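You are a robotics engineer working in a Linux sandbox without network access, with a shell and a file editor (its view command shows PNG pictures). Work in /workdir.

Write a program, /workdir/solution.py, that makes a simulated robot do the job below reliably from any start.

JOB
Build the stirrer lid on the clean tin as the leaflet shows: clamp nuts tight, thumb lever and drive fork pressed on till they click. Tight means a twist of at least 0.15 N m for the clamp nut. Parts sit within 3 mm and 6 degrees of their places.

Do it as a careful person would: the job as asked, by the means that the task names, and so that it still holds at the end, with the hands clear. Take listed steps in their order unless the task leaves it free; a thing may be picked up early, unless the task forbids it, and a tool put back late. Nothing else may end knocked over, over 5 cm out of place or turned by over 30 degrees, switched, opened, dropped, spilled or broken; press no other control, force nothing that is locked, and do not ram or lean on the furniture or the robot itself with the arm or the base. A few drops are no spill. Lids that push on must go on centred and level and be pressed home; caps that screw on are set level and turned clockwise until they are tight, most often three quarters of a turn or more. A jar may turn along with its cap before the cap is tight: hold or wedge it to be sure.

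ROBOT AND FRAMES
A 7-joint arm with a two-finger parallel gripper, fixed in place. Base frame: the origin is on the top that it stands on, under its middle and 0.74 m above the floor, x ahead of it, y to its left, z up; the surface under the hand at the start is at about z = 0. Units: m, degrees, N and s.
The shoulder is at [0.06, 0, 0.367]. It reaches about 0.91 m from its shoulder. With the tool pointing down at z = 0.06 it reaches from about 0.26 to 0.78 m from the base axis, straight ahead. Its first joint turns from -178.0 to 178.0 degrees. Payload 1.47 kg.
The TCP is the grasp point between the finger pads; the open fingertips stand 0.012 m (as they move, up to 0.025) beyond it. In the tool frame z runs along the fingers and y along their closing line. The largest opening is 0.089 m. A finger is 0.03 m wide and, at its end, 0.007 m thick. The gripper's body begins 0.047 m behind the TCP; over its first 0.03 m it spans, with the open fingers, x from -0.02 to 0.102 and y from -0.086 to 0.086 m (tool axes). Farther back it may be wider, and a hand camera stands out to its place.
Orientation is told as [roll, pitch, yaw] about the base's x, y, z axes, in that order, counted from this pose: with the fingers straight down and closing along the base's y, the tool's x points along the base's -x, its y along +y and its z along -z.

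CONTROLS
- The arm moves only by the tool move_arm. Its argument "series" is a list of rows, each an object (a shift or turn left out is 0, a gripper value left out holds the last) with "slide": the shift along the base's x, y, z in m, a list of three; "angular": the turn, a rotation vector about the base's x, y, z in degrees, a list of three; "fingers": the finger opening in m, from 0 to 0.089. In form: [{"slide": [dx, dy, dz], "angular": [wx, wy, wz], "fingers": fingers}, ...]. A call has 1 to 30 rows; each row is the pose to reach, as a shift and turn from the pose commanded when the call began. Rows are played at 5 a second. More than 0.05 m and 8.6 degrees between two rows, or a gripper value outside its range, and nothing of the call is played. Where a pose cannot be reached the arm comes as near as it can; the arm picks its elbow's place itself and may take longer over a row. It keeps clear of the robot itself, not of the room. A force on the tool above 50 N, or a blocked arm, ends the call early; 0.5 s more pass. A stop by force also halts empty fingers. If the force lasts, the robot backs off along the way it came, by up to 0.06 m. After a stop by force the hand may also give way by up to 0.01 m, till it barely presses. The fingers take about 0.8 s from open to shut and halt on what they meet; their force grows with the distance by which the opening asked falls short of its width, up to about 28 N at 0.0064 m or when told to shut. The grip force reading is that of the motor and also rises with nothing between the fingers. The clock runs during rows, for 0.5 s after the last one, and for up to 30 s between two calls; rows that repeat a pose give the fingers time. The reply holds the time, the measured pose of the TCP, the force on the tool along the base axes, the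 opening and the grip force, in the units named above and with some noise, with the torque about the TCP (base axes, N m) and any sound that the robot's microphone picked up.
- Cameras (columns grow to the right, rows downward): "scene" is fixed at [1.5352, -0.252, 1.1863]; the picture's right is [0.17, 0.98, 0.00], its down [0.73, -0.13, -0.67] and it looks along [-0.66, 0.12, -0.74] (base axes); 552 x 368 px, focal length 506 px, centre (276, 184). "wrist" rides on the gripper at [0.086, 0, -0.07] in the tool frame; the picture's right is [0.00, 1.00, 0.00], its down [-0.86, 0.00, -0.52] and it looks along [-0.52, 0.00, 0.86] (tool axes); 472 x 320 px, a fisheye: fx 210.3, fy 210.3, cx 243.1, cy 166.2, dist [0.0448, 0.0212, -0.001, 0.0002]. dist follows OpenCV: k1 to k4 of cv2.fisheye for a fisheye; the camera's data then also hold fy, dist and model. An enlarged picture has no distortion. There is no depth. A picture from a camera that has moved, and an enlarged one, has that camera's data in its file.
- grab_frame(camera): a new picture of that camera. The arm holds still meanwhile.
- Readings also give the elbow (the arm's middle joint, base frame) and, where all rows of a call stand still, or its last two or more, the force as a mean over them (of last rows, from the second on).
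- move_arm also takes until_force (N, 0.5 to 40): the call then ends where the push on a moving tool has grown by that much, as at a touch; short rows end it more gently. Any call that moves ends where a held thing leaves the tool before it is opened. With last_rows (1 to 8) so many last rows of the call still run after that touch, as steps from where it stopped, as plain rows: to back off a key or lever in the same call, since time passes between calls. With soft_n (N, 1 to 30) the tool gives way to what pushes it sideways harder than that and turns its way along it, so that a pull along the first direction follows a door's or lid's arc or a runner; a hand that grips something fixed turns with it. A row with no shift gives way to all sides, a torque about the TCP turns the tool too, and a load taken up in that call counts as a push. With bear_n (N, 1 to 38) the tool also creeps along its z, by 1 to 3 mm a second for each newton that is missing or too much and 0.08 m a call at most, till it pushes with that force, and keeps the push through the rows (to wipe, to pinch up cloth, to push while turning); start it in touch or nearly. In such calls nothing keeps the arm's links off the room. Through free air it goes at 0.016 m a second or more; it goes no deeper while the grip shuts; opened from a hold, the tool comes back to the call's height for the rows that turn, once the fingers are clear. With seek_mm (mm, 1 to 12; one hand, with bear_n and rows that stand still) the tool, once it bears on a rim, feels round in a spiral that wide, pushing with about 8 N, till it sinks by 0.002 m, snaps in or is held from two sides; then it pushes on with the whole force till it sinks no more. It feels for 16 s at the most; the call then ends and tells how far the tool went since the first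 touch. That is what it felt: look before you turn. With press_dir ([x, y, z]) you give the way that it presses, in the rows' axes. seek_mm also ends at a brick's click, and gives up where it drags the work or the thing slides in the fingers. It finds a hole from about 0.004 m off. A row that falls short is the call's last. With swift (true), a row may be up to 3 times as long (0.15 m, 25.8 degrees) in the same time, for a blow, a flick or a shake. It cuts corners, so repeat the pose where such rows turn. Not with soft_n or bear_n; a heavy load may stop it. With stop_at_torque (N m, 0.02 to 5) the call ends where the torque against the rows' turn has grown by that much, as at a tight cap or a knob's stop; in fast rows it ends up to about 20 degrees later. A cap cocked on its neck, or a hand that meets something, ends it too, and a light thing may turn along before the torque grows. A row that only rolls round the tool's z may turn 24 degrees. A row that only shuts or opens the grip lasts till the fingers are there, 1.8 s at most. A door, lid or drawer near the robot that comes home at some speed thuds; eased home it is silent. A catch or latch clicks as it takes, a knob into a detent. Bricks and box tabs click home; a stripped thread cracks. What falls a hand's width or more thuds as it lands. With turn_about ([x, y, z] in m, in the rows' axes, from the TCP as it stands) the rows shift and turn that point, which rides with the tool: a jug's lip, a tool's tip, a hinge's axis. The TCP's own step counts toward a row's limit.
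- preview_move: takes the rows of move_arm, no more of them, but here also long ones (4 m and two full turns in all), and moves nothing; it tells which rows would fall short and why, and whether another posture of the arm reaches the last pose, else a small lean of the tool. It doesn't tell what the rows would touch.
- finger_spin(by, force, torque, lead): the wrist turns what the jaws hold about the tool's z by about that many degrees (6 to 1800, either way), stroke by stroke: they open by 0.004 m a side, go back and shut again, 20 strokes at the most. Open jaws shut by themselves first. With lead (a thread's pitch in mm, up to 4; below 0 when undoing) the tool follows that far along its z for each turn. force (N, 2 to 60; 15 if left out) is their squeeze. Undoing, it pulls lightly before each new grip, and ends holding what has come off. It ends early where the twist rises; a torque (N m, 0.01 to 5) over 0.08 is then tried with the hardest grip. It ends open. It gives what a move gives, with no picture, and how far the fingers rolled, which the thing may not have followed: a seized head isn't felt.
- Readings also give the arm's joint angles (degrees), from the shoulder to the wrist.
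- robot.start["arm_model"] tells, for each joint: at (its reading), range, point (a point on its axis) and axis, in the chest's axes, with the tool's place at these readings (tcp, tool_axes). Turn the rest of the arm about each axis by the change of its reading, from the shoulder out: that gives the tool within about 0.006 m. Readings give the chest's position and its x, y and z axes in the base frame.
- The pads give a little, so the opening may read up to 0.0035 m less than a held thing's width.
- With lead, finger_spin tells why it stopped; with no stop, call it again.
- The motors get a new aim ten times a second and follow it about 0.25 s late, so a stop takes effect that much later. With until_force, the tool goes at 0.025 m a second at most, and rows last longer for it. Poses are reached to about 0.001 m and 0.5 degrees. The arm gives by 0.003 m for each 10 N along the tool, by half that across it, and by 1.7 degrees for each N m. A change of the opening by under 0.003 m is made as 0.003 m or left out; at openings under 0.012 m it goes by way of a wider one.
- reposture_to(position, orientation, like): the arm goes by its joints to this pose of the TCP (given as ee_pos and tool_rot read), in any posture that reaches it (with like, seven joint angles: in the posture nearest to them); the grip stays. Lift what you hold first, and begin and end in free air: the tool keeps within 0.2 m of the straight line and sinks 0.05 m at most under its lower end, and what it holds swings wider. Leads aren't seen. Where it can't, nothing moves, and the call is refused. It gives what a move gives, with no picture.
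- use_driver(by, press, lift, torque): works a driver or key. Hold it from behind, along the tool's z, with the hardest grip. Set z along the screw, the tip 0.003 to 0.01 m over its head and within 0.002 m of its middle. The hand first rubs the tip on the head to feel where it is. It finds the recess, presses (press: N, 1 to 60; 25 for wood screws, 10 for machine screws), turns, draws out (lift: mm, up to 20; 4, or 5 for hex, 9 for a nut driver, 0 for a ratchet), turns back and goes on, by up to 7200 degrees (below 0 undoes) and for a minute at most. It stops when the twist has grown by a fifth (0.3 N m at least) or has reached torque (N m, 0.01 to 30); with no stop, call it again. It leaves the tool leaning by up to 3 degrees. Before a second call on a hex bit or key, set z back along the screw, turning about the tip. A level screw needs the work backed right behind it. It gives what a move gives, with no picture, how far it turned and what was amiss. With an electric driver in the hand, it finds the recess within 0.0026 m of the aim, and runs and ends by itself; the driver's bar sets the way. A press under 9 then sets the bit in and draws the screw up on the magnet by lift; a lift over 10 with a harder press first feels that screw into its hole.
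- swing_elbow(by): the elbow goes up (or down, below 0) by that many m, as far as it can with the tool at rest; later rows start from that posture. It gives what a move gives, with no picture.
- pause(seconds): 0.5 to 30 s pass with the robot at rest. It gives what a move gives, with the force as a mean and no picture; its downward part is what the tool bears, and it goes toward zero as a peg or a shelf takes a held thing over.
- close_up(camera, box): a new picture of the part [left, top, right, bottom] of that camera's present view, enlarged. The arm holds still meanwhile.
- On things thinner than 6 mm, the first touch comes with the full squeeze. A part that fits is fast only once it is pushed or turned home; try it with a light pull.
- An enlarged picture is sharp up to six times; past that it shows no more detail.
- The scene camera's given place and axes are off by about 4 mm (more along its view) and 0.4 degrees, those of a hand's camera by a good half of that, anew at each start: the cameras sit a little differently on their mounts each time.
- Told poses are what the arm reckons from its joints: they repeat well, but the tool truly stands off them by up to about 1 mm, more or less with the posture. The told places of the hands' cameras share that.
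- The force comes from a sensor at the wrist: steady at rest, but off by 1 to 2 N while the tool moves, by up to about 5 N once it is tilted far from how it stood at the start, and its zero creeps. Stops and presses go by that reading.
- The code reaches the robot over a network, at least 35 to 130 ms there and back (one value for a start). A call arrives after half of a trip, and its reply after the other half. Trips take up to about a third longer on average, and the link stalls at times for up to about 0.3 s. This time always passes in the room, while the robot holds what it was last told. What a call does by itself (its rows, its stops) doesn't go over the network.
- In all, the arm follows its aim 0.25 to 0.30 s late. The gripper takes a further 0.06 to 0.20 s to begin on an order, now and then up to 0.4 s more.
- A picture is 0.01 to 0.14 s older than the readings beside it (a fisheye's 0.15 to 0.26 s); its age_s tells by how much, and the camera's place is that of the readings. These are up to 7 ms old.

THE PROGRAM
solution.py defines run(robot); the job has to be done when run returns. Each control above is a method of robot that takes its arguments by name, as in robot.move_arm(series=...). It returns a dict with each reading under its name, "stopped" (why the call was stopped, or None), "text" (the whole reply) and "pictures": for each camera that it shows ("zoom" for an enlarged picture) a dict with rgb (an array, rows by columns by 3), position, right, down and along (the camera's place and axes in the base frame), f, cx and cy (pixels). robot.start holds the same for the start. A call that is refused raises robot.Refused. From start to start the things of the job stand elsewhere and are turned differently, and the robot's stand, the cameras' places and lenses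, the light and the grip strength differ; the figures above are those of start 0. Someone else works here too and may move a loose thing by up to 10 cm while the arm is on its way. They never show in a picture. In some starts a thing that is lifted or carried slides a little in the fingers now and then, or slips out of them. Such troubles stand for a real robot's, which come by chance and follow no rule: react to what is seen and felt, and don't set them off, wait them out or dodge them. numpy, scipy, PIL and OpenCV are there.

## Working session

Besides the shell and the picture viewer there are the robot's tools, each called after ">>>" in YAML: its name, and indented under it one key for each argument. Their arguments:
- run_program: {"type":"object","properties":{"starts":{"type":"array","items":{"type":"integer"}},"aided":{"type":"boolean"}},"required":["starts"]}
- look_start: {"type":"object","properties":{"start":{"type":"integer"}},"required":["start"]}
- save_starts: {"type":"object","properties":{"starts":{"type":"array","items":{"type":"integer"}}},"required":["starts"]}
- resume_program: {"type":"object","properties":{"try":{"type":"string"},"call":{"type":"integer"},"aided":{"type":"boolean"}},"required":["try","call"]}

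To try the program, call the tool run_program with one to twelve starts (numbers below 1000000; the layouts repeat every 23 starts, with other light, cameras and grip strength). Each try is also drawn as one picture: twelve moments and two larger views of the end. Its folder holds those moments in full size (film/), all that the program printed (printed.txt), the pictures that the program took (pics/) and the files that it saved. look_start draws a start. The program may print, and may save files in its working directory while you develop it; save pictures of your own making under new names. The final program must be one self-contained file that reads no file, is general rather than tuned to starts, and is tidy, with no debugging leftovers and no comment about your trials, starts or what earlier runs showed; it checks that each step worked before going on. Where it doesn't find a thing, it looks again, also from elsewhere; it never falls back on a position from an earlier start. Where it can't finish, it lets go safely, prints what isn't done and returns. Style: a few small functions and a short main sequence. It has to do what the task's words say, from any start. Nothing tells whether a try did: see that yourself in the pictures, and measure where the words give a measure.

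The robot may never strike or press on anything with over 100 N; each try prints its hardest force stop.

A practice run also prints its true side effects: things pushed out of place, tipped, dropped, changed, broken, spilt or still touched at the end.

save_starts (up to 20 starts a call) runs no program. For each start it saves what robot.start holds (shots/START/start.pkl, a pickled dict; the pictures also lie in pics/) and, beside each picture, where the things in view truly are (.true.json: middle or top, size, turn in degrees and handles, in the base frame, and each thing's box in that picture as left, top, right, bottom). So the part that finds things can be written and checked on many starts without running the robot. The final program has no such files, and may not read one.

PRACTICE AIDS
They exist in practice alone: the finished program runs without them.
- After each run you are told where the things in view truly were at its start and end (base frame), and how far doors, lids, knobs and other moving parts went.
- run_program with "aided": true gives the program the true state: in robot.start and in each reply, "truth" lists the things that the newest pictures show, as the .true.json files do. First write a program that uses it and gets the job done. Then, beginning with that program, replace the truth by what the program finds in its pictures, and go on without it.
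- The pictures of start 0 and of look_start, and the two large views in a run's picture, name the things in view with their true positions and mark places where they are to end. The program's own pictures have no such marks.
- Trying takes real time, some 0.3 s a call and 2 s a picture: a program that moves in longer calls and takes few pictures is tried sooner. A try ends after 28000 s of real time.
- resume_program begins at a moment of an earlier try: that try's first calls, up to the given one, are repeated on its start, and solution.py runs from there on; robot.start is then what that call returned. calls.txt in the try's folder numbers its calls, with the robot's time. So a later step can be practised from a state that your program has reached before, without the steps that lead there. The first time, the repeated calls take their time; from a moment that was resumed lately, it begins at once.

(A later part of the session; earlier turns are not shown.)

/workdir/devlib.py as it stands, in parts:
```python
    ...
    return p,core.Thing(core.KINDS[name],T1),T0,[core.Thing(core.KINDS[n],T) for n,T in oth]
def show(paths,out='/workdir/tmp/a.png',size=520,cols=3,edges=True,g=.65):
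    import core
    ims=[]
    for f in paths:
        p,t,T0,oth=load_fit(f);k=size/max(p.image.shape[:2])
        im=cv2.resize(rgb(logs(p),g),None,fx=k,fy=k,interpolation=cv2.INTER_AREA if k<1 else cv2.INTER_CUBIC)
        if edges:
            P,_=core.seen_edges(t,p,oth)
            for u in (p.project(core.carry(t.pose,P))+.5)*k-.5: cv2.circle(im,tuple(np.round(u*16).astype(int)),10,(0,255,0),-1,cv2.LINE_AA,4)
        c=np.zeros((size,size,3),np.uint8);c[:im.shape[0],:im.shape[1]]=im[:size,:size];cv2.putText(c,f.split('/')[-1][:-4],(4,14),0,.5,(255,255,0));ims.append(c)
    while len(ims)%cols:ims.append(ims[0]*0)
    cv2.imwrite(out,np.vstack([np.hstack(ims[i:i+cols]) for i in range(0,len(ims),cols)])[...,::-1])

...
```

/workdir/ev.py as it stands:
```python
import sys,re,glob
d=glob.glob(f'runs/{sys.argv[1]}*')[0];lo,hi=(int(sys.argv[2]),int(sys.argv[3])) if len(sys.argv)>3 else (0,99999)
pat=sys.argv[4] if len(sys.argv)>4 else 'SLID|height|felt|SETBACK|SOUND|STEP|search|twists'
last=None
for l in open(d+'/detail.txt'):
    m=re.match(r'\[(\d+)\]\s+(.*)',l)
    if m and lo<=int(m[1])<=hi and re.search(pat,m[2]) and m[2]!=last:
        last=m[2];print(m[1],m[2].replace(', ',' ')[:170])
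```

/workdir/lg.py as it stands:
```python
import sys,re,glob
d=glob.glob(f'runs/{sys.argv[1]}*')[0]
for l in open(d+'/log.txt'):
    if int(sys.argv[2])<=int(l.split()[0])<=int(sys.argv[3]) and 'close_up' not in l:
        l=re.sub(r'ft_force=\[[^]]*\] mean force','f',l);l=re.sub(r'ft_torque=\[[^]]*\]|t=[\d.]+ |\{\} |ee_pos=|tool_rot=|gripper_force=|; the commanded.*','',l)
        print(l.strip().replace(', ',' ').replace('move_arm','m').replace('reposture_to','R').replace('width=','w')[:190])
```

>>> run_program:
  starts: [0,2,3,4,5,6]

```text
start 0: the program ran to its end; ended at 1644 s after 1165 calls; force stops 0; side effects: none; picture: runs/023_start0/film.png
truly, at the start (base frame, m): stirrer paddle middle [0.302, -0.105, 0.092], turned 107.0 degrees; stirrer lid middle [0.793, -0.236, 0.027], turned -69.0 degrees; shaft seal middle [0.619, -0.265, 0.007], turned 160.0 degrees; rim clamp middle [0.489, 0.22, 0.007], turned -33.0 degrees; rim clamp middle [0.447, -0.197, 0.007], turned -43.0 degrees; rim clamp middle [0.362, 0.185, 0.007], turned -123.0 degrees; rim clamp middle [0.248, 0.096, 0.007], turned 96.0 degrees; pouring slide middle [0.558, 0.087, 0.012], turned 157.0 degrees; lever spring middle [0.457, 0.092, 0.009], turned 18.0 degrees; clamp nut middle [0.662, -0.025, 0.011], turned -159.0 degrees; clamp nut middle [0.306, 0.122, 0.011], turned -26.0 degrees; clamp nut middle [0.335, 0.079, 0.011], turned 85.0 degrees; clamp nut middle [0.306, 0.295, 0.011], turned 63.0 degrees; thumb lever middle [0.667, -0.333, 0.006], turned -140.0 degrees; drive fork middle [0.708, -0.438, 0.008], turned -127.0 degrees; clamp rest middle [0.424, 0.184, 0.006], turned 135.0 degrees
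truly, at the end (base frame, m): stirrer paddle middle [0.529, -0.106, 0.104], turned 134.0 degrees; stirrer lid middle [0.51, -0.087, 0.152], turned 135.0 degrees; shaft seal middle [0.53, -0.107, 0.166], turned 153.0 degrees; rim clamp middle [0.521, -0.155, 0.14], turned -99.0 degrees; rim clamp middle [0.579, -0.097, 0.14], turned 10.0 degrees; rim clamp middle [0.48, -0.115, 0.14], turned -168.0 degrees; rim clamp middle [0.537, -0.056, 0.14], turned 80.0 degrees; pouring slide middle [0.561, -0.139, 0.157], turned 135.0 degrees; clamp nut middle [0.572, -0.098, 0.166], turned -169.0 degrees; clamp nut middle [0.522, -0.149, 0.166], turned 174.0 degrees; clamp nut middle [0.486, -0.114, 0.166], turned 151.0 degrees; clamp nut middle [0.537, -0.063, 0.166], turned 11.0 degrees; thumb lever middle [0.487, -0.062, 0.176], turned 133.0 degrees; drive fork middle [0.529, -0.106, 0.198], turned 135.0 degrees; clamp rest middle [0.424, 0.184, 0.006], turned 135.0 degrees
survey 69 158
done 1165 2033

start 2: the program ran to its end; ended at 1692 s after 1220 calls; force stops 0; side effects: none; picture: runs/023_start2/film.png
truly, at the start (base frame, m): stirrer paddle middle [0.274, -0.022, 0.092], turned -135.0 degrees; stirrer lid middle [0.838, -0.286, 0.027], turned -158.0 degrees; shaft seal middle [0.598, -0.225, 0.007], turned 126.0 degrees; rim clamp middle [0.603, 0.054, 0.007], turned 63.0 degrees; rim clamp middle [0.282, 0.28, 0.007], turned 165.0 degrees; rim clamp middle [0.311, 0.117, 0.007], turned -48.0 degrees; rim clamp middle [0.635, 0.117, 0.007], turned 17.0 degrees; pouring slide middle [0.363, 0.021, 0.012], turned -36.0 degrees; lever spring middle [0.409, 0.185, 0.009], turned 84.0 degrees; clamp nut middle [0.577, 0.146, 0.011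], turned -174.0 degrees; clamp nut middle [0.324, 0.209, 0.011], turned 7.0 degrees; clamp nut middle [0.368, 0.411, 0.011], turned -58.0 degrees; clamp nut middle [0.451, 0.119, 0.011], turned 80.0 degrees; thumb lever middle [0.785, -0.038, 0.006], turned -162.0 degrees; drive fork middle [0.627, -0.112, 0.008], turned 158.0 degrees; clamp rest middle [0.424, 0.255, 0.006], turned 135.0 degrees
truly, at the end (base frame, m): stirrer paddle middle [0.53, -0.037, 0.104], turned -46.0 degrees; stirrer lid middle [0.511, -0.017, 0.152], turned 133.0 degrees; shaft seal middle [0.531, -0.036, 0.166], turned 123.0 degrees; rim clamp middle [0.539, 0.013, 0.14], turned 76.0 degrees; rim clamp middle [0.48, -0.043, 0.14], turned -171.0 degrees; rim clamp middle [0.579, -0.03, 0.14], turned 8.0 degrees; rim clamp middle [0.52, -0.086, 0.14], turned -102.0 degrees; pouring slide middle [0.561, -0.069, 0.157], turned 133.0 degrees; clamp nut middle [0.52, -0.079, 0.166], turned 85.0 degrees; clamp nut middle [0.573, -0.03, 0.166], turned 85.0 degrees; clamp nut middle [0.486, -0.042, 0.166], turned 177.0 degrees; clamp nut middle [0.538, 0.007, 0.166], turned 131.0 degrees; thumb lever middle [0.488, 0.009, 0.176], turned 133.0 degrees; drive fork middle [0.53, -0.037, 0.198], turned 133.0 degrees; leaflet middle [0.441, -0.306, 0.133], turned 145.0 degrees; clamp rest middle [0.424, 0.255, 0.006], turned 135.0 degrees
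survey 69 153
done 1220 2112

start 3: the program ran to its end; ended at 1662 s after 1199 calls; force stops 2, the hardest at 50 N; side effects: none; picture: runs/023_start3/film.png
truly, at the start (base frame, m): stirrer paddle middle [0.269, -0.118, 0.092], turned 48.0 degrees; stirrer lid middle [0.738, -0.097, 0.027], turned -55.0 degrees; shaft seal middle [0.433, 0.024, 0.007], turned -178.0 degrees; rim clamp middle [0.339, 0.177, 0.007], turned 19.0 degrees; rim clamp middle [0.57, 0.089, 0.007], turned 19.0 degrees; rim clamp middle [0.39, -0.141, 0.007], turned -88.0 degrees; rim clamp middle [0.469, 0.231, 0.007], turned 130.0 degrees; pouring slide middle [0.665, -0.223, 0.012], turned -37.0 degrees; lever spring middle [0.348, 0.002, 0.009], turned 141.0 degrees; clamp nut middle [0.558, 0.141, 0.011], turned -29.0 degrees; clamp nut middle [0.627, 0.025, 0.011], turned -115.0 degrees; clamp nut middle [0.268, 0.082, 0.011], turned -145.0 degrees; clamp nut middle [0.349, 0.36, 0.011], turned -46.0 degrees; thumb lever middle [0.625, -0.378, 0.006], turned -45.0 degrees; drive fork middle [0.558, -0.249, 0.008], turned 61.0 degrees; clamp rest middle [0.424, 0.184, 0.006], turned 135.0 degrees
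truly, at the end (base frame, m): stirrer paddle middle [0.53, -0.108, 0.104], turned -46.0 degrees; stirrer lid middle [0.511, -0.088, 0.152], turned 135.0 degrees; shaft seal middle [0.53, -0.108, 0.165], turned 67.0 degrees; rim clamp middle [0.539, -0.058, 0.14], turned 77.0 degrees; rim clamp middle [0.52, -0.157, 0.14], turned -103.0 degrees; rim clamp middle [0.579, -0.099, 0.14], turned 11.0 degrees; rim clamp middle [0.48, -0.116, 0.14], turned -170.0 degrees; pouring slide middle [0.561, -0.14, 0.157], turned -46.0 degrees; clamp nut middle [0.538, -0.064, 0.166], turned 151.0 degrees; clamp nut middle [0.573, -0.1, 0.166], turned 82.0 degrees; clamp nut middle [0.486, -0.115, 0.166], turned 105.0 degrees; clamp nut middle [0.522, -0.151, 0.166], turned 131.0 degrees; thumb lever middle [0.487, -0.064, 0.176], turned 134.0 degrees; drive fork middle [0.53, -0.108, 0.198], turned 135.0 degrees; clamp rest middle [0.424, 0.184, 0.006], turned 135.0 degrees
survey 69 147
done 1199 2276

start 4: the program ran to its end; ended at 1682 s after 1203 calls; force stops 0; side effects: none; picture: runs/023_start4/film.png
truly, at the start (base frame, m): stirrer paddle middle [0.344, -0.185, 0.092], turned -139.0 degrees; stirrer lid middle [0.713, -0.223, 0.027], turned 54.0 degrees; shaft seal middle [0.61, -0.389, 0.007], turned -153.0 degrees; rim clamp middle [0.367, 0.272, 0.007], turned 53.0 degrees; rim clamp middle [0.566, 0.107, 0.007], turned 6.0 degrees; rim clamp middle [0.297, 0.095, 0.007], turned 30.0 degrees; rim clamp middle [0.439, 0.078, 0.007], turned 10.0 degrees; pouring slide middle [0.608, 0.033, 0.012], turned 50.0 degrees; lever spring middle [0.689, -0.039, 0.009], turned 113.0 degrees; clamp nut middle [0.4, -0.049, 0.011], turned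 163.0 degrees; clamp nut middle [0.548, 0.193, 0.011], turned -152.0 degrees; clamp nut middle [0.347, 0.003, 0.011], turned -64.0 degrees; clamp nut middle [0.424, 0.003, 0.011], turned 166.0 degrees; thumb lever middle [0.534, -0.284, 0.006], turned -70.0 degrees; drive fork middle [0.795, -0.348, 0.008], turned 93.0 degrees; clamp rest middle [0.46, 0.148, 0.006], turned 135.0 degrees
truly, at the end (base frame, m): stirrer paddle middle [0.565, -0.141, 0.104], turned -44.0 degrees; stirrer lid middle [0.546, -0.122, 0.152], turned 134.0 degrees; shaft seal middle [0.566, -0.141, 0.166], turned -141.0 degrees; rim clamp middle [0.615, -0.133, 0.14], turned 8.0 degrees; rim clamp middle [0.555, -0.19, 0.14], turned -103.0 degrees; rim clamp middle [0.574, -0.091, 0.14], turned 80.0 degrees; rim clamp middle [0.515, -0.149, 0.14], turned -171.0 degrees; pouring slide middle [0.596, -0.174, 0.157], turned -46.0 degrees; clamp nut middle [0.573, -0.098, 0.166], turned -127.0 degrees; clamp nut middle [0.556, -0.184, 0.166], turned 67.0 degrees; clamp nut middle [0.521, -0.148, 0.166], turned 174.0 degrees; clamp nut middle [0.608, -0.134, 0.166], turned 18.0 degrees; thumb lever middle [0.523, -0.097, 0.176], turned 134.0 degrees; drive fork middle [0.565, -0.141, 0.198], turned 134.0 degrees; clamp rest middle [0.46, 0.148, 0.006], turned 135.0 degrees; leaflet middle [0.539, -0.53, 0.133], turned 128.0 degrees
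survey 69 160
done 1203 2162

start 5: the program ran to its end; ended at 2292 s after 1678 calls; force stops 0; side effects: none; picture: runs/023_start5/film.png
truly, at the start (base frame, m): stirrer paddle middle [0.266, 0.063, 0.092], turned -125.0 degrees; stirrer lid middle [0.807, -0.27, 0.027], turned 51.0 degrees; shaft seal middle [0.725, -0.1, 0.007], turned -115.0 degrees; rim clamp middle [0.385, -0.086, 0.007], turned 30.0 degrees; rim clamp middle [0.427, 0.021, 0.007], turned 113.0 degrees; rim clamp middle [0.619, 0.069, 0.007], turned -171.0 degrees; rim clamp middle [0.321, 0.191, 0.007], turned 49.0 degrees; pouring slide middle [0.774, -0.068, 0.012], turned 74.0 degrees; clamp nut middle [0.275, -0.064, 0.011], turned -166.0 degrees; clamp nut middle [0.324, -0.017, 0.011], turned -125.0 degrees; clamp nut middle [0.392, 0.092, 0.011], turned 127.0 degrees; clamp nut middle [0.585, 0.128, 0.011], turned 144.0 degrees; thumb lever middle [0.404, -0.142, 0.006], turned -146.0 degrees; drive fork middle [0.644, -0.202, 0.008], turned -140.0 degrees; leaflet middle [0.592, -0.472, 0.133], turned 133.0 degrees
truly, at the end (base frame, m): stirrer paddle middle [0.566, -0.07, 0.104], turned 136.0 degrees; stirrer lid middle [0.547, -0.052, 0.152], turned 136.0 degrees; shaft seal middle [0.566, -0.07, 0.168], turned -131.0 degrees; rim clamp middle [0.574, -0.02, 0.14], turned 80.0 degrees; rim clamp middle [0.615, -0.061, 0.14], turned 11.0 degrees; rim clamp middle [0.517, -0.079, 0.14], turned -168.0 degrees; rim clamp middle [0.559, -0.12, 0.14], turned -99.0 degrees; pouring slide middle [0.599, -0.102, 0.157], turned 136.0 degrees; lever spring middle [0.522, -0.027, 0.16], turned -153.0 degrees; clamp nut middle [0.523, -0.078, 0.166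], turned 103.0 degrees; clamp nut middle [0.609, -0.062, 0.166], turned 82.0 degrees; clamp nut middle [0.573, -0.027, 0.166], turned 114.0 degrees; clamp nut middle [0.559, -0.113, 0.166], turned 78.0 degrees; thumb lever middle [0.522, -0.028, 0.176], turned 137.0 degrees; drive fork middle [0.566, -0.07, 0.198], turned 135.0 degrees; clamp rest middle [0.46, 0.219, 0.006], turned 135.0 degrees
survey 69 155
done 1678 3280

start 6: the program ran to its end; ended at 1632 s after 1580 calls; force stops 0; side effects: none; picture: runs/023_start6/film.png
truly, at the start (base frame, m): stirrer paddle middle [0.32, 0.116, 0.092], turned -124.0 degrees; stirrer lid middle [0.801, -0.139, 0.027], turned 118.0 degrees; shaft seal middle [0.612, -0.055, 0.007], turned -126.0 degrees; rim clamp middle [0.308, -0.075, 0.007], turned -60.0 degrees; rim clamp middle [0.641, 0.122, 0.007], turned -69.0 degrees; rim clamp middle [0.21, 0.147, 0.007], turned -158.0 degrees; rim clamp middle [0.251, 0.298, 0.007], turned -134.0 degrees; pouring slide middle [0.498, 0.278, 0.012], turned -93.0 degrees; lever spring middle [0.247, 0.207, 0.009], turned 108.0 degrees; clamp nut middle [0.539, 0.222, 0.011], turned 79.0 degrees; clamp nut middle [0.568, 0.176, 0.011], turned 89.0 degrees; clamp nut middle [0.462, 0.347, 0.011], turned 146.0 degrees; clamp nut middle [0.351, 0.426, 0.011], turned 35.0 degrees; thumb lever middle [0.71, -0.326, 0.006], turned -87.0 degrees; drive fork middle [0.555, -0.184, 0.008], turned -90.0 degrees; clamp rest middle [0.389, 0.29, 0.006], turned 135.0 degrees
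truly, at the end (base frame, m): stirrer paddle middle [0.494, 0.001, 0.104], turned 133.0 degrees; stirrer lid middle [0.476, 0.019, 0.152], turned 134.0 degrees; shaft seal middle [0.494, 0.001, 0.166], turned -81.0 degrees; rim clamp middle [0.504, 0.05, 0.14], turned 85.0 degrees; rim clamp middle [0.544, 0.008, 0.14], turned 10.0 degrees; rim clamp middle [0.485, -0.049, 0.14], turned -102.0 degrees; rim clamp middle [0.445, -0.008, 0.14], turned -171.0 degrees; pouring slide middle [0.498, 0.278, 0.012], turned -93.0 degrees; clamp nut middle [0.486, -0.043, 0.166], turned -123.0 degrees; clamp nut middle [0.521, 0.173, 0.014], turned -23.0 degrees; clamp nut middle [0.451, -0.007, 0.166], turned 146.0 degrees; clamp nut middle [0.351, 0.426, 0.011], turned 35.0 degrees; thumb lever middle [0.71, -0.326, 0.006], turned -87.0 degrees; drive fork middle [0.555, -0.184, 0.008], turned -90.0 degrees
survey 69 150
step 9 failed Setback('the nut is not in place') 1580
```

```bash
cd /workdir; for s in 0 2 3 4 5 6; do echo == $s; python3 ev.py 023_start$s 0 9999 'SETBACK|SOUND|SLID|twists|passed its|left the' | cut -c1-130 | head -40; grep -h WATCH runs/023_start$s/detail.txt | tail -1; done
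```

```text
== 0
461 SLID [-0.1 0.7 -3.7 0.0 0.9 -0.1] 0.71
548 twists 8 [5.2 9.2 18.2 18.2 24.2 26.2]
663 twists 8 [16.1 17.1 26.1 31.1]
716 SLID [-1.3 -0.1 -3.1 -0.0 13.0 0.0] 0.72
726 SETBACK the nut has shifted
804 twists 8 [17.2 19.2 25.2]
943 twists 8 [18.0 18.0 8.0 20.0 21.0]
983 SLID [0.3 -0.4 0.1 0.2 3.9 -0.3] 0.68
1089 SOUND {'heard': 'snap'}
[1165] WATCH sea(1.0 z0.9 s7) cla(0.8 z0.6 y2 s7) cla(1.1 z-1.4 y1 s6) cla(0.5 z1.6 y0 s4) cla(2.4 z-0.0 y0 s6) nut(0.1 z0.5 s6) nut(0.2 z0.6 s7) nut(0.3 z0.7 s7) nut(0.3 z1.3 s6) sli(0.5 z-0.2 y0 s6) spr(1.4 z0.8 s0) lev(0.4 z1.3 y-2 s8) for(0.5 z-0.7 y-0 s6)
== 2
151 SLID [-0.1 0.2 -1.7 -0.2 1.0 1.0] 0.67
543 twists 8 [7.6 11.6 13.6 16.6 22.6 24.6]
666 twists 8 [18.5 23.5 20.5]
789 twists 8 [11.5 12.5 23.5 18.5 17.5 11.5 17.5 22.5]
938 twists 8 [8.9 19.9 22.9]
1088 SOUND {'heard': 'snap'}
1183 SLID [0.0 -0.1 0.1 0.0 4.2 -0.0] 0.67
1188 SLID [0.0 -0.1 0.4 0.0 -4.9 -0.0] 0.69
1212 SOUND {'heard': 'snap'}
[1220] WATCH sea(0.9 z0.8 s8) cla(1.1 z-0.7 y1 s7) cla(0.7 z1.1 y0 s7) cla(1.1 z1.6 y-0 s7) cla(0.9 z0.9 y-2 s8) nut(0.1 z1.0 s6) nut(0.1 z1.0 s7) nut(0.1 z1.0 s7) nut(0.3 z1.3 s7) sli(0.6 z0.1 y0 s7) spr(0.6 z0.5 s6) lev(0.2 z0.5 y-0 s8) for(0.6 z-1.4 y0 s6)
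== 3
161 STOP stopped in row 2: the force on the tool passed its limit at 50 N (the readings are from after the stop); the c
247 STOP stopped in row 3: the force on the tool passed its limit at 50 N (the readings are from after the stop); the c
474 SLID [0.6 0.5 -2.0 0.1 -0.3 0.0] 0.67
534 twists 8 [7.3 10.2 13.2 14.3 19.2 23.2]
562 SLID [0.3 0.5 -3.6 -0.0 2.1 -0.0] 0.72
581 STOP stopped in row 6: the held thing left the tool; the commanded pose is now the measured one
582 SETBACK the nut slipped out of the hand
675 twists 8 [10.1 15.1 16.1 16.1 20.1 21.1]
736 STOP the held thing left the tool; the commanded pose is now the measured one
736 SOUND {'stops so far': '2 the hardest at 50 N' 'heard': 'thud'}
737 SETBACK the nut slipped out of the hand
766 SLID [-0.3 1.1 -2.7 0.1 2.8 -0.1] 0.73
850 twists 8 [14.5 25.5 21.5]
891 SLID [0.6 -0.1 -2.1 0.0 0.5 0.0] 0.71
976 twists 8 [14.4 21.4 21.4]
1092 SLID [-0.6 -0.8 -4.1 -0.0 4.3 0.3] 0.68
1098 SLID [-0.4 -0.1 3.6 -0.0 -4.6 0.2] 0.7
1119 SOUND {'stops so far': '2 the hardest at 50 N' 'heard': 'snap'}
1154 SLID [0.2 -0.9 -1.8 -0.0 4.9 0.0] 0.59
1159 SLID [0.0 0.5 0.3 0.0 -5.5 -0.0] 0.59
1164 SLID [0.0 -0.2 -0.5 0.0 5.0 -0.0] 0.62
1191 SOUND {'stops so far': '2 the hardest at 50 N' 'heard': 'snap'}
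[1199] WATCH sea(0.8 z0.2 s7) cla(1.1 z0.5 y0 s7) cla(2.1 z-0.9 y1 s3) cla(0.5 z0.8 y0 s6) cla(0.5 z1.1 y-3 s7) nut(0.4 z0.6 s6) nut(0.6 z0.2 s6) nut(0.3 z0.3 s6) nut(0.6 z1.5 s6) sli(0.7 z0.4 y0 s5) spr(1.4 z0.4 s6) lev(0.4 z0.9 y-1 s8) for(0.5 z-0.8 y1 s5)
== 4
414 SLID [0.3 0.6 -1.0 0.0 4.3 -0.0] 0.66
557 twists 8 [4.0 14.0 20.0 20.0]
585 SLID [-0.5 -0.3 -3.0 0.0 -0.1 0.0] 0.75
671 twists 8 [12.9 23.9 25.9]
812 twists 8 [7.5 6.5 16.5 13.5 23.5 26.5]
957 twists 8 [8.5 23.5 22.5]
994 SLID [0.0 -0.4 0.2 0.1 -3.2 -0.0] 0.69
1031 SLID [0.0 -0.5 0.2 0.0 -9.8 0.0] 0.8
1104 SOUND {'heard': 'snap'}
1133 SLID [-0.0 -0.2 -2.0 -0.0 -0.1 -0.1] 0.59
1195 SOUND {'heard': 'snap'}
[1203] WATCH sea(0.7 z0.5 s8) cla(2.3 z-4.5 y2 s6) cla(0.9 z0.6 y-2 s7) cla(0.4 z0.2 y-1 s8) cla(1.1 z0.6 y1 s8) nut(0.4 z0.4 s7) nut(0.4 z0.3 s7) nut(0.1 z0.4 s7) nut(0.3 z1.0 s7) sli(0.8 z-0.4 y0 s7) spr(0.6 z2.3 s0) lev(0.6 z1.1 y0 s8) for(0.3 z-0.9 y0 s6)
== 5
145 SLID [-0.0 1.2 0.0 0.2 1.2 0.1] 0.64
193 SLID [-0.1 0.4 -1.0 -0.0 -6.9 -0.0] 0.75
324 SLID [-0.1 0.3 -8.4 0.1 -7.4 -0.2] 0.63
329 SLID [0.0 0.4 3.9 -0.0 0.5 0.1] 0.64
334 SLID [0.2 -0.1 -8.5 0.2 -9.5 -0.6] 0.64
363 SETBACK the clamp does not sit right
383 SLID [0.2 1.0 3.1 0.1 11.1 -0.3] 0.65
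388 SLID [0.0 0.5 -2.8 -0.2 -8.6 0.4] 0.64
393 SLID [0.3 -0.5 -8.5 -0.2 -10.2 0.5] 0.69
521 SETBACK the nut has shifted
633 twists 8 [8.1 19.1 21.1]
659 SLID [-0.2 0.8 -2.1 -0.1 5.5 -0.0] 0.76
756 twists 8 [15.1 23.1 22.1]
868 twists 8 [15.8 25.8 26.8]
877 SETBACK the nut stands too high
893 twists 1 [18.0 26.0 19.0 21.0]
913 SETBACK the nut is not where it was
944 SLID [0.0 0.0 3.6 -0.0 0.7 -0.1] 0.41
955 SETBACK the nut has shifted
1054 SETBACK the nut does not sit right
1073 SLID [0.0 1.0 -1.2 0.1 4.6 -0.0] 0.6
1131 twists 8 [13.9 21.9 21.9]
1140 SETBACK the nut stands too high
1154 twists 1 [29.0 25.0]
1191 SLID [0.0 0.9 -1.8 0.1 -0.2 -0.2] 0.74
1225 SETBACK the slide does not sit right
1245 SLID [-0.3 -0.1 -1.7 -0.0 3.3 0.1] 0.61
1250 SLID [0.0 0.2 3.9 0.2 0.4 -0.3] 0.56
1255 SLID [0.1 0.3 -3.5 0.1 -2.0 -0.2] 0.67
1273 SETBACK the slide stands too high
1277 SETBACK the slide has shifted
1297 SLID [0.0 0.3 0.1 0.2 5.8 -0.4] 0.61
1302 SLID [-0.3 0.8 3.8 -0.0 4.2 -0.2] 0.63
1307 SLID [-0.0 -0.3 -3.5 -0.2 -7.4 0.4] 0.69
1313 SETBACK the slide does not go in
1319 SLID [0.0 0.6 0.2 -0.3 -5.2 0.2] 0.67
1353 SLID [0.0 0.7 -0.1 -0.1 -5.9 0.0] 0.72
1431 SETBACK the spring does not sit right
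1449 SLID [0.5 1.2 -3.6 -0.0 -14.5 -0.0] 0.75
1454 SLID [-0.0 -0.1 0.9 0.0 -9.5 0.0] 0.76
[1678] WATCH sea(5.1 z-10.3 s7) cla(5.1 z-0.1 y1 s3) cla(7.4 z3.2 y5 s3) cla(6.3 z5.1 y0 s5) cla(5.9 z3.1 y2 s4) nut(7.7 z2.2 s2) nut(7.6 z2.9 s2) nut(4.9 z-2.3 s2) nut(2.5 z1.0 s5) sli(1.4 z-2.3 y-2 s4) spr(2.0 z0.4 s6) lev(0.4 z2.3 y-0 s5) for(0.3 z-1.4 y1 s5)
== 6
536 twists 8 [2.9 12.9 17.9 15.9 20.9 23.9]
646 twists 8 [16.6 27.6 26.6]
710 SETBACK the nut is not where it was
834 SETBACK the arm finds no way
[655] WATCH sea(1.0 z1.0 s8) cla(0.3 z0.9 y-0 s8) cla(1.0 z0.7 y-1 s8) cla(0.7 z0.4 y1 s8) cla(0.7 z0.5 y6 s8) nut(0.3 z1.2 s6) nut(0.3 z1.0 s6)
```

View /workdir/runs/023_start0/film.png

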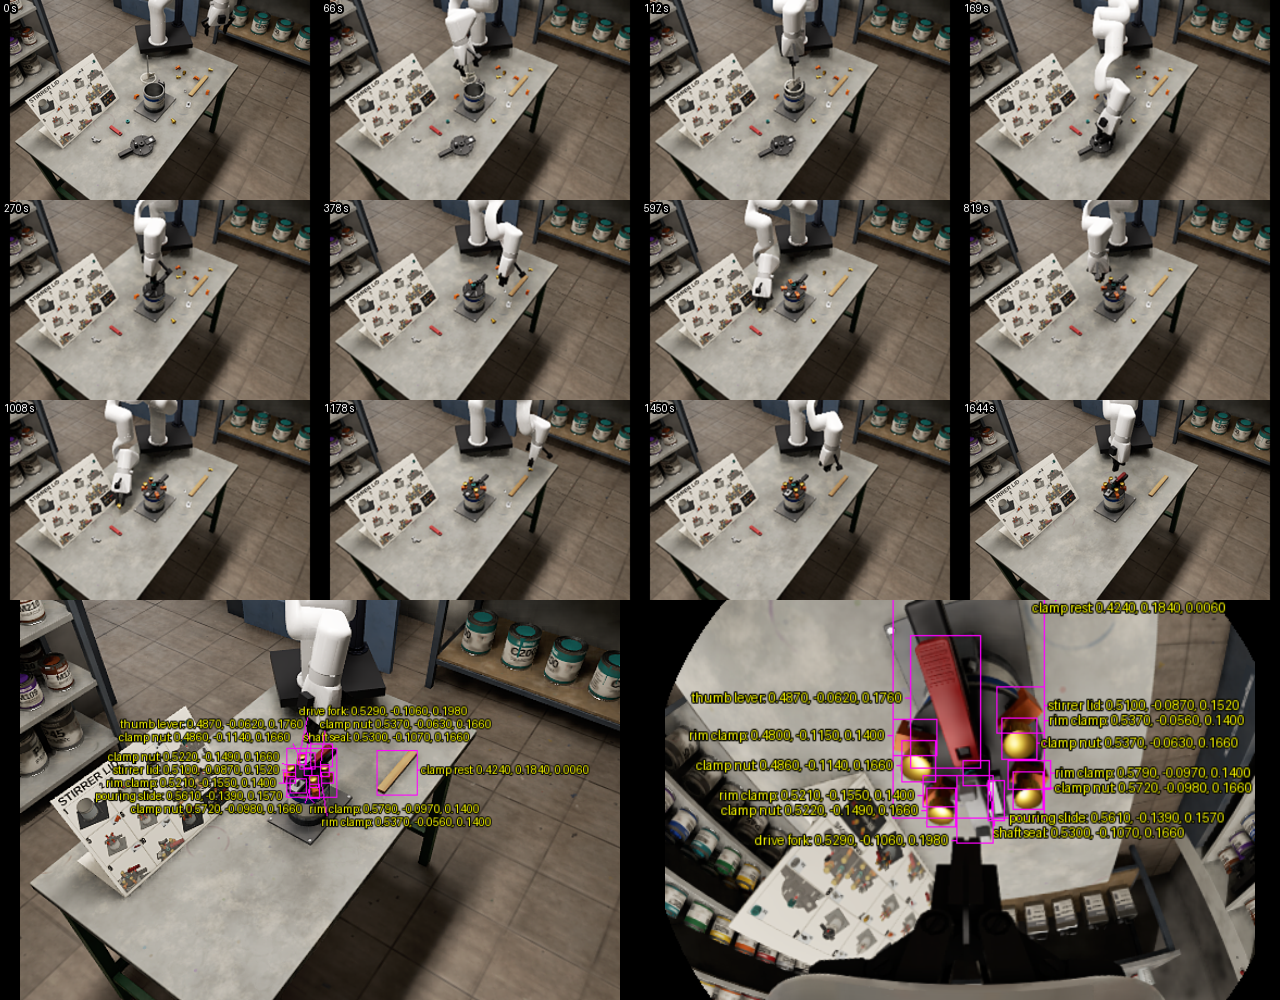

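```bash
cd /workdir && python3 ev.py 023_start0 1130 1165 'height|felt|push|INSP|STOP|SOUND' ; echo; python3 ev.py 023_start2 1188 1220 'height|felt|push|INSP|STOP|SOUND'; echo; python3 ev.py 023_start4 1170 1220 'height|felt|push|INSP|STOP|SOUND'; echo;  python3 ev.py 023_start3 1164 1220 'height|felt|push|INSP|STOP|SOUND'
```

```text
1135 height -0.9
1145 INSPECT fork [-0.2 0.5 -0.5] [0.1 -0.3 -0.2] 0.55
1150 push [0.4 -0.4 0.4] [-0.5 0.1 4.3]
1151 push [0.5 -0.5 0.4] [-0.8 0.2 7.4]
1152 push [1.1 -0.3 0.4] [-2.2 0.7 10.9]
1153 push [1.1 -0.1 0.4] [-2.6 0.7 14.0]
1154 push [1.0 -0.1 0.3] [-2.3 0.7 16.8]
1155 push [1.2 -0.1 0.3] [-4.2 1.1 20.5]
1156 push [1.2 -0.1 0.2] [-4.2 1.2 23.5]
1157 SOUND {'heard': 'snap'}
1157 push [0.8 0.1 -0.8] [-4.0 1.2 25.3]
1165 INSPECT fork [-0.4 0.3 -0.5] [0.5 0.2 -0.3] 0.58

1190 height -0.3
1200 INSPECT fork [-0.5 -0.0 -0.3] [0.1 -0.2 0.1] 0.58
1205 push [0.9 -0.2 0.8] [-0.9 0.1 4.1]
1206 push [1.0 -0.3 0.7] [-1.5 0.5 7.4]
1207 push [1.0 0.0 0.7] [-1.7 -0.5 10.5]
1208 push [1.2 -0.2 0.6] [-3.3 0.9 14.1]
1209 push [1.1 -0.1 0.6] [-3.2 -0.0 17.0]
1210 push [1.3 0.0 0.5] [-4.9 0.1 20.7]
1211 push [1.3 -0.1 0.5] [-5.2 0.4 23.8]
1212 SOUND {'heard': 'snap'}
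1212 push [0.7 -0.2 -0.4] [-5.0 0.7 26.3]
1220 INSPECT fork [-0.5 0.2 -1.3] [0.4 0.1 0.2] 0.58

1175 height -3.2
1186 INSPECT fork [-0.4 0.1 0.5] [-0.0 0.1 0.4] 0.55
1191 push [0.8 0.1 0.3] [-1.1 0.4 4.0]
1192 push [0.4 0.1 0.1] [-1.1 1.0 6.9]
1193 push [0.9 0.2 0.1] [-3.0 0.7 10.3]
1194 push [0.9 0.1 0.0] [-3.0 1.3 12.9]
1195 SOUND {'heard': 'snap'}
1195 push [0.6 0.2 -0.8] [-4.0 1.8 14.3]
1203 INSPECT fork [-0.2 0.1 -0.9] [0.5 0.3 0.4] 0.6

1166 height -1.5
1178 INSPECT fork [-0.4 0.1 0.3] [-0.7 0.4 0.1] 0.5
1183 push [1.6 -0.5 1.4] [-0.8 0.2 4.3]
1184 push [1.2 -0.4 1.3] [-1.2 0.3 7.3]
1185 push [1.5 -0.4 1.3] [-2.6 0.7 10.9]
1186 push [1.3 -0.4 1.2] [-2.7 0.8 13.8]
1187 push [1.3 -0.4 1.1] [-2.9 0.8 16.8]
1188 push [1.5 -0.4 1.1] [-4.4 1.3 20.4]
1189 push [1.4 -0.4 1.0] [-4.3 1.4 23.2]
1190 push [1.4 -0.4 1.0] [-4.0 1.4 25.8]
1191 SOUND {'stops so far': '2 the hardest at 50 N' 'heard': 'snap'}
1191 push [0.7 -0.2 -0.3] [-3.6 0.8 25.9]
1199 INSPECT fork [-0.4 0.2 -0.6] [0.5 0.4 0.7] 0.5
```

```bash
cd /workdir && python3 lg.py 023_start3 156 164; python3 ev.py 023_start3 145 165 'height|felt|fit'; python3 lg.py 023_start3 238 250; echo; python3 ev.py 023_start6 655 860 '.' | cut -c1-150 | head -60
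```

```text
157 m rows=3 [532.1 -107.0 241.5] [0.1 -13.2 134.7] f=[0.2 0.13 -2.42]  w24.8 28.3
158 m {'until_force': 4} rows=23 [531.6 -106.6 214.4] [0.1 -13.2 134.7] ft_force=[0.4 0.2 -2.2]  w24.8 27.6
159 m {'until_force': 4} rows=22 [531.3 -107.3 188.0] [0.2 -13.2 134.7] ft_force=[0.4 0.0 -2.3]  w24.8 27.8
160 m {'until_force': 4} rows=22 [531.4 -107.2 174.6] [0.2 -13.5 134.8] ft_force=[0.7 0.2 -2.2]  w24.8 27.6 STOP stopped in row 15: the force on the tool changed by as much as was asked
161 m {'bear_n': 6 'seek_mm': 4 'press_dir': [0 0 -1]} rows=2 [532.5 -109.1 171.7] [0.2 -13.1 134.7] f=[-0.04 -0.71 2.1]  w24.8 27.4 STOP stopped in row 2: the force on the tool passed its l
162 m {'until_force': 4} rows=9 [533.2 -109.3 171.7] [0.3 -13.0 134.7] ft_force=[0.3 0.6 -0.4]  w24.8 27.6 STOP stopped in row 4: the force on the tool changed by as much as was asked
163 m {'bear_n': 6 'seek_mm': 4 'press_dir': [0 0 -1]} rows=2 [535.5 -110.7 168.8] [-0.5 -13.2 136.0] f=[0.07 0.24 3.55]  w24.8 27.8
164 m rows=1 [535.2 -110.7 168.7] [-0.4 -13.2 136.0] f=[0.36 0.31 -0.4]  w32.3 0.1
146 fit jig n1 s0.45 d[-0.2 0.1 0.1] r[-0.0 -0.0 -0.2] at[522.3 -98.3 73.6]
146 fit lid n1 s0.57 d[0.7 1.0 0.2] r[0.0 -0.4 0.0] at[493.1 -105.1 246.4] hand
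151 fit jig n2 s0.48 d[-0.1 -0.1 0.1] r[0.0 -0.0 -0.0] at[522.2 -98.4 73.7]
151 fit lid n1 s0.55 d[0.1 0.2 0.1] r[-0.0 -0.2 -0.0] at[511.2 -87.1 246.1] hand
156 fit jig n3 s0.52 d[-0.1 0.0 0.0] r[0.0 -0.0 -0.0] at[522.1 -98.4 73.7]
156 fit lid n1 s0.59 d[-0.1 -0.1 -0.2] r[0.1 0.5 -0.0] at[511.6 -87.3 231.6] hand
160 height 6.1
161 felt 3.2 [-2.4 0.9]
162 height 3.2
163 felt 0.3 [-5.6 -0.5]
238 m rows=5 [531.0 -106.8 210.4] [-0.1 0.5 134.9] f=[-0.61 0.88 11.85]  w11.9 0.6
239 m rows=5 [531.0 -106.6 208.2] [-0.1 0.5 134.9] f=[-0.9 1.01 12.01]  w11.9 0.3
240 m rows=5 [530.9 -106.8 206.4] [-0.1 0.5 134.9] f=[-0.82 1.13 11.93]  w11.9 0.4
241 m rows=5 [530.9 -106.6 204.8] [-0.2 0.7 134.9] f=[0.38 0.61 11.67]  w11.9 0.2
242 m rows=5 [530.8 -106.8 202.9] [-0.2 0.7 134.9] f=[0.4 0.54 11.64]  w11.9 0.4
243 m rows=5 [530.8 -106.7 200.6] [-0.2 0.7 134.9] f=[0.76 0.79 11.55]  w11.9 0.1
244 m rows=5 [530.8 -106.8 198.8] [-0.2 0.6 134.9] f=[1.0 0.48 11.6]  w11.9 0.2
245 m rows=5 [530.8 -106.5 196.8] [-0.2 0.7 134.8] f=[-0.21 -0.44 12.95]  w11.9 0.2
246 m rows=5 [530.8 -106.5 196.8] [-0.2 0.6 134.9] f=[-2.67 1.14 17.59]  w12.2 0.4
247 m rows=3 [530.0 -106.2 197.4] [0.0 0.0 134.9] f=[-13.54 5.58 45.98]  w11.9 0.0 STOP stopped in row 3: the force on the tool passed its limit at 50 N (the readings are from after the stop
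248 m rows=1 [530.1 -106.2 197.4] [0.0 0.0 134.9] f=[0.72 0.52 -0.16]  w18.7 0.2
249 m rows=4 [529.9 -106.3 242.4] [0.0 0.0 134.9] f=[0.48 0.38 0.03]  w18.7 0.1
250 m rows=3 [529.8 -106.1 247.8] [0.0 0.0 134.9] f=[0.48 0.59 -0.27]  w18.7 0.1

655 lid [1.2 -0.5 -0.0 -0.0 -0.0 -0.4] 0.64
655 INSPECT nut [-0.1 -0.1 1.1] [0.2 0.3 0.3] 0.63
655 WATCH sea(1.0 z1.0 s8) cla(0.3 z0.9 y-0 s8) cla(1.0 z0.7 y-1 s8) cla(0.7 z0.4 y1 s8) cla(0.7 z0.5 y6 s8) nut(0.3 z1.2 s6) nut(0.3 z1.0 s6)
655 fit seal n2 s0.84 d[-0.2 0.2 -0.2] r[0.2 -0.8 -0.1] at[494.4 1.0 166.0]
655 DONE 8 nut 1147s [-0.1 -0.0 1.1 0.0 0.0 -14.7]
655 STEP 9 nut
655 plan nut [567.9 176.7 10.9] c8.0 w22 t-1/-1 to[586.8 108.3 10.9] at[8.5 -0.0 22.8]
655 plan nut [351.0 425.7 10.8] c8.1 w22 t-1/-1 to[412.7 384.6 10.9] at[8.5 -0.0 22.8]
656 grip 30.0 -> 28.5 0.1N f[0.2 0.0 1.3]
661 fit nut n1 s0.62 d[0.1 -0.5 -0.1] r[0.0 -0.0 -0.4] at[567.9 176.2 10.8]
662 line  left[-0.4 0.1 -0.4] f[0.2 -0.0 1.1] w28.5  
663 fit nut n2 s0.66 d[0.0 0.0 -0.1] r[0.0 -0.0 0.3] at[568.0 176.2 10.7]
665 line 5 left[0.5 0.0 0.3] f[0.3 -0.0 1.1] w28.5  
666 grip 0.0 -> 22.0 27.8N f[0.3 -0.1 1.0]
668 fit nut n1 s0.63 d[0.2 0.5 0.1] r[0.0 0.4 -0.1] at[568.5 175.8 10.8] hand
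675 slid [0.0 -1.0 0.4 -0.0 2.5 0.1] 0.65
675 fit nut n1 s0.67 d[0.5 -1.1 0.0] r[-0.0 0.2 0.1] at[580.8 121.3 35.8] hand
676 line  left[0.0 0.1 -0.6] f[0.3 -0.2 0.6] w22.0  
677 line 3 left[0.2 -0.1 3.0] f[0.4 0.1 1.5] w22.0 stopped in row 12: the force o 
678 grip 29.0 -> 28.8 0.0N f[0.3 0.1 1.2]
679 plan nut [580.0 120.0 10.9] c4.7 w22 t-38/52 to[560.0 160.0 0.0] at[-0.7 -0.0 28.2]
679 plan nut [351.0 425.7 10.8] c8.6 w22 t-1/-1 to[410.3 371.3 10.9] at[8.5 -0.0 22.8]
680 line  left[-0.7 0.0 -0.5] f[0.0 0.0 1.2] w28.8  
681 grip 30.0 -> 28.8 0.0N f[0.1 0.1 1.1]
686 fit nut n1 s0.68 d[2.4 0.2 0.4] r[0.0 0.0 -0.3] at[582.4 120.2 11.2]
688 fit nut n2 s0.70 d[0.1 0.1 -0.2] r[0.0 -0.0 -0.8] at[582.5 120.2 11.1]
690 line 5 left[-0.2 0.3 -0.4] f[0.3 -0.0 0.8] w28.8  
691 grip 0.0 -> 21.7 27.8N f[0.3 0.0 0.9]
692 fit nut n1 s0.66 d[1.0 0.6 0.0] r[0.0 0.3 -0.0] at[583.4 120.0 10.9] hand
693 line  left[0.4 -0.4 0.2] f[0.3 0.2 0.6] w21.7  
694 line  left[0.4 -0.4 -0.5] f[0.2 0.1 0.6] w21.7  
699 slid [0.7 -1.0 1.1 -0.0 0.9 0.1] 0.72
699 fit nut n1 s0.70 d[0.4 -1.0 0.1] r[0.0 0.4 0.1] at[560.0 161.2 38.4] hand
701 line 3 left[0.2 0.3 2.5] f[0.0 0.3 1.3] w21.7 stopped in row 12: the force o 
702 grip 29.0 -> 28.5 0.1N f[0.1 0.2 1.0]
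703 line  left[-0.4 -0.6 -0.2] f[0.0 0.5 0.7] w28.5  
703 plan nut [560.0 160.0 13.5] c0.1 w22 t0/0 to[537.9 7.1 151.5] at[0.0 0.0 26.9]
703 plan nut [351.0 425.7 10.8] c8.1 w22 t-1/-1 to[412.7 384.6 10.9] at[8.5 -0.0 22.8]
705 grip 30.0 -> 28.5 0.1N f[-0.1 0.2 0.6]
710 fit nut n1 s0.03 d[-3.0 5.0 0.0] r[-0.0 -0.0 0.0] at[557.0 165.0 13.5]
710 SETBACK the nut is not where it was
712 line  left[-0.6 -0.1 -0.1] f[0.0 -0.0 0.8] w28.5  
722 search nut [(0.27 [521.3 170.3 10.9])]
748 line  left[0.5 -0.2 -0.3] f[0.0 0.0 0.8] w28.5  
752 search nut [(0.24 [521.6 170.3 13.4])]
762 line  left[0.0 0.1 0.6] f[-0.4 0.0 1.1] w28.5  
766 search nut [(0.27 [525.0 174.7 13.2])]
796 search nut [(0.22 [524.8 170.1 13.6]) (0.0 [341.4 -19.0 10.9])]
799 line  left[-0.3 -0.1 -0.8] f[-0.0 -0.2 1.0] w28.5  
807 search nut [(0.26 [521.3 171.0 11.0])]
823 search nut []
824 line  left[-0.0 0.6 -0.3] f[-0.1 -0.2 1.2] w28.5  
834 SETBACK the arm finds no way
837 line  left[0.5 -0.7 1.0] f[-0.0 -0.2 1.2] w28.5  
847 search nut [(0.23 [519.2 176.0 11.2])]
```

```bash
cd /workdir && ls runs/023_start6/pics | awk -F_ '$1>=700 && $1<=770' | grep png | tr '\n' ' '; python3 ev.py 023_start6 860 1600 'search|SETBACK' | cut -c1-100 | head -20; ./py - <<'E'
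import cv2,glob,numpy as np
F=sorted(glob.glob('runs/023_start6/pics/*.png'))
print(len(F),F[-1])
E
```

```text
703_zoom.png 706_zoom.png 713_zoom.png 715_zoom.png 719_zoom.png 720_zoom.png 726_zoom.png 727_zoom.png 738_zoom.png 740_zoom.png 744_zoom.png 752_zoom.png 763_zoom.png 766_zoom.png 767_zoom.png 768_zoom.png 769_zoom.png 877 search nut [(0.21 [522.2 170.2 13.5])]
891 search nut [(0.27 [525.2 174.3 13.1])]
921 search nut [(0.22 [525.0 170.0 13.3]) (0.0 [338.5 -19.3 10.9])]
932 search nut [(0.26 [520.2 169.3 10.6])]
948 search nut []
958 SETBACK the arm finds no way
971 search nut [(0.21 [520.4 176.7 11.1])]
1001 search nut [(0.22 [522.2 169.9 13.5])]
1015 search nut [(0.28 [525.1 174.5 13.1])]
1045 search nut [(0.23 [525.1 170.1 13.4])]
1056 search nut [(0.26 [520.1 170.3 10.9])]
1078 SETBACK the arm finds no way
1091 search nut [(0.26 [519.2 176.0 11.1])]
1121 search nut [(0.21 [522.3 169.7 13.7])]
1135 search nut [(0.26 [525.1 174.3 13.1])]
1165 search nut [(0.24 [525.0 170.1 13.6]) (0.02 [459.4 218.1 10.7]) (0.0 [338.8 -22.2 10.8])]
1176 search nut [(0.27 [519.9 170.1 10.6])]
1186 search nut [(0.02 [459.0 216.7 10.8])]
1200 search nut []
1211 SETBACK the arm finds no way
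751 runs/023_start6/pics/996_zoom.png
```

View /workdir/runs/023_start6/film.png

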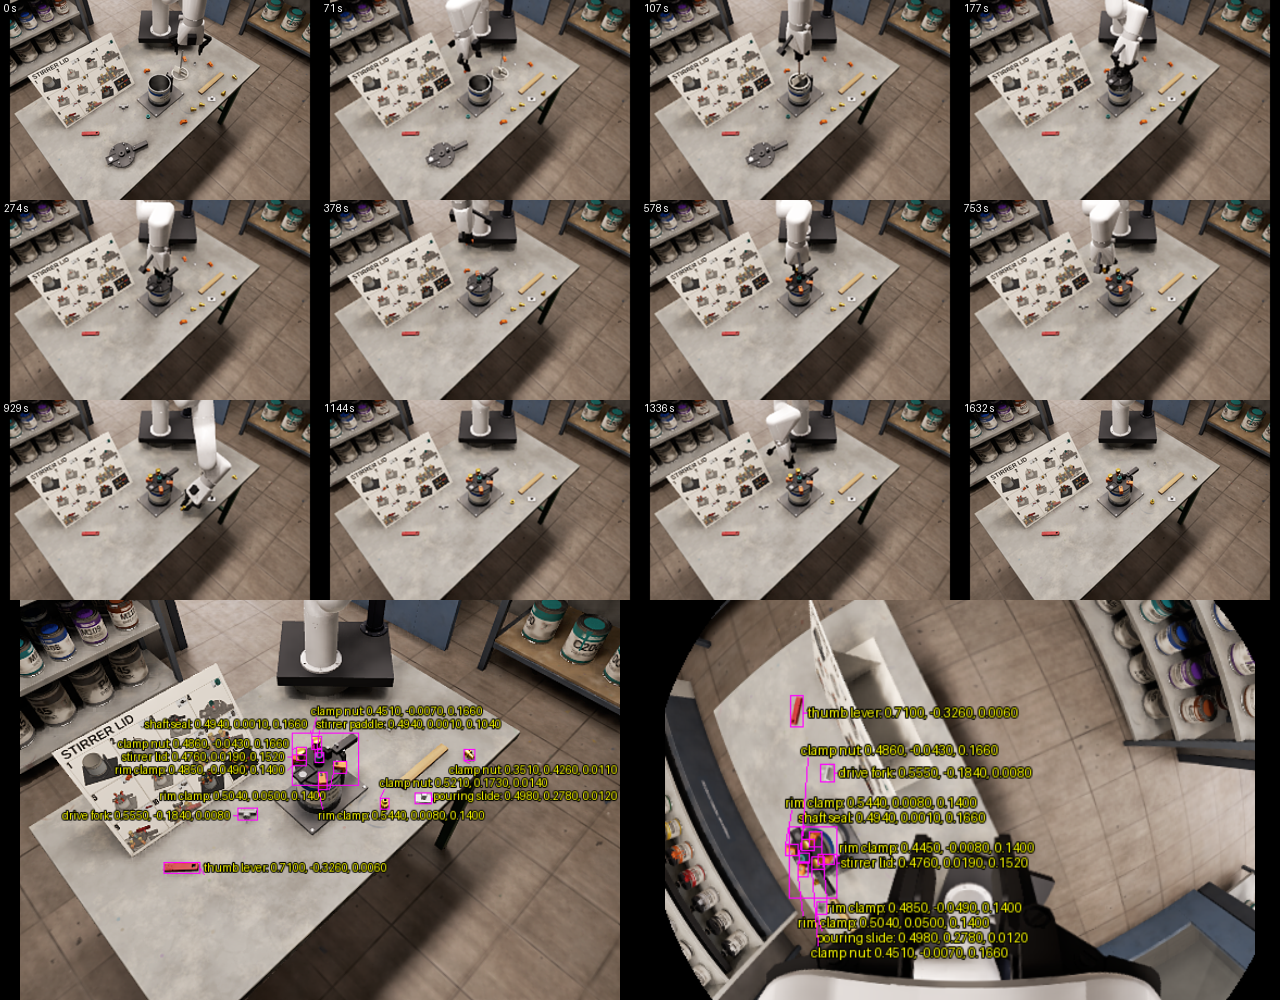

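```bash
cd /workdir && ./py - <<'E'
import cv2,glob,numpy as np
ims=[]
for n in (695,703,706,713,763,766,767,768,769):
    f=f'runs/023_start6/pics/{n}_zoom.png';im=cv2.imread(f)
    if im is None: continue
    im=cv2.resize(im,(400,int(400*im.shape[0]/im.shape[1])))[:400];c=np.zeros((400,400,3),np.uint8);c[:im.shape[0]]=im;cv2.putText(c,str(n),(4,14),0,.5,(0,255,255));ims.append(c)
while len(ims)%4:ims.append(ims[0]*0)
cv2.imwrite('tmp/a.png',np.vstack([np.hstack(ims[i:i+4]) for i in range(0,len(ims),4)]))
E
python3 lg.py 023_start6 697 710 | cut -c1-120
```

```text
697 R rows=0 [540.0 168.6 63.0] [0.0 51.6 160.2] ft_force=[0.1 0.4 0.7]  w21.7 27.7
698 m rows=3 [540.0 168.0 57.4] [0.0 51.5 160.2] f=[0.06 0.4 0.55]  w21.7 27.8
700 m rows=4 [539.9 167.4 37.7] [0.0 51.5 160.2] f=[0.21 0.24 0.33]  w21.7 28.2
701 m {'until_force': 3} rows=14 [540.2 167.2 32.1] [0.0 51.6 160.2] ft_force=[0.0 0.3 1.3]  w21.7 27.9 STOP stopped in 
702 m rows=1 [540.1 166.7 32.0] [0.1 51.4 160.1] f=[0.11 0.15 1.03]  w28.5 0.1
703 m rows=6 [539.8 166.6 61.9] [0.1 51.4 160.1] f=[0.05 0.54 0.71]  w28.5 0.1
704 m rows=3 [539.3 166.7 85.0] [0.1 51.4 160.1] f=[-0.07 0.04 0.75]  w28.5 0.1
705 m rows=1 [539.4 166.7 84.8] [0.1 51.4 160.1] f=[-0.09 0.19 0.58]  w28.5 0.1
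706 R rows=0 [593.3 273.8 118.0] [-12.9 23.7 -179.2] ft_force=[0.0 0.6 1.2]  w28.5 0.0
707 R rows=0 [559.9 159.5 215.3] [-0.1 0.1 -155.2] ft_force=[-0.1 0.5 0.8]  w28.5 0.0
708 R rows=0 [559.7 159.8 85.4] [-0.1 0.0 -155.1] ft_force=[0.1 -0.3 0.9]  w28.5 0.1
709 m rows=3 [559.8 159.9 85.6] [-0.1 0.1 -155.1] f=[0.2 -0.12 0.92]  w28.5 0.0[ WARN:0@0.007] global loadsave.cpp:275 findDecoder imread_('runs/023_start6/pics/695_zoom.png'): can't open/read file: check file path/integrity
```

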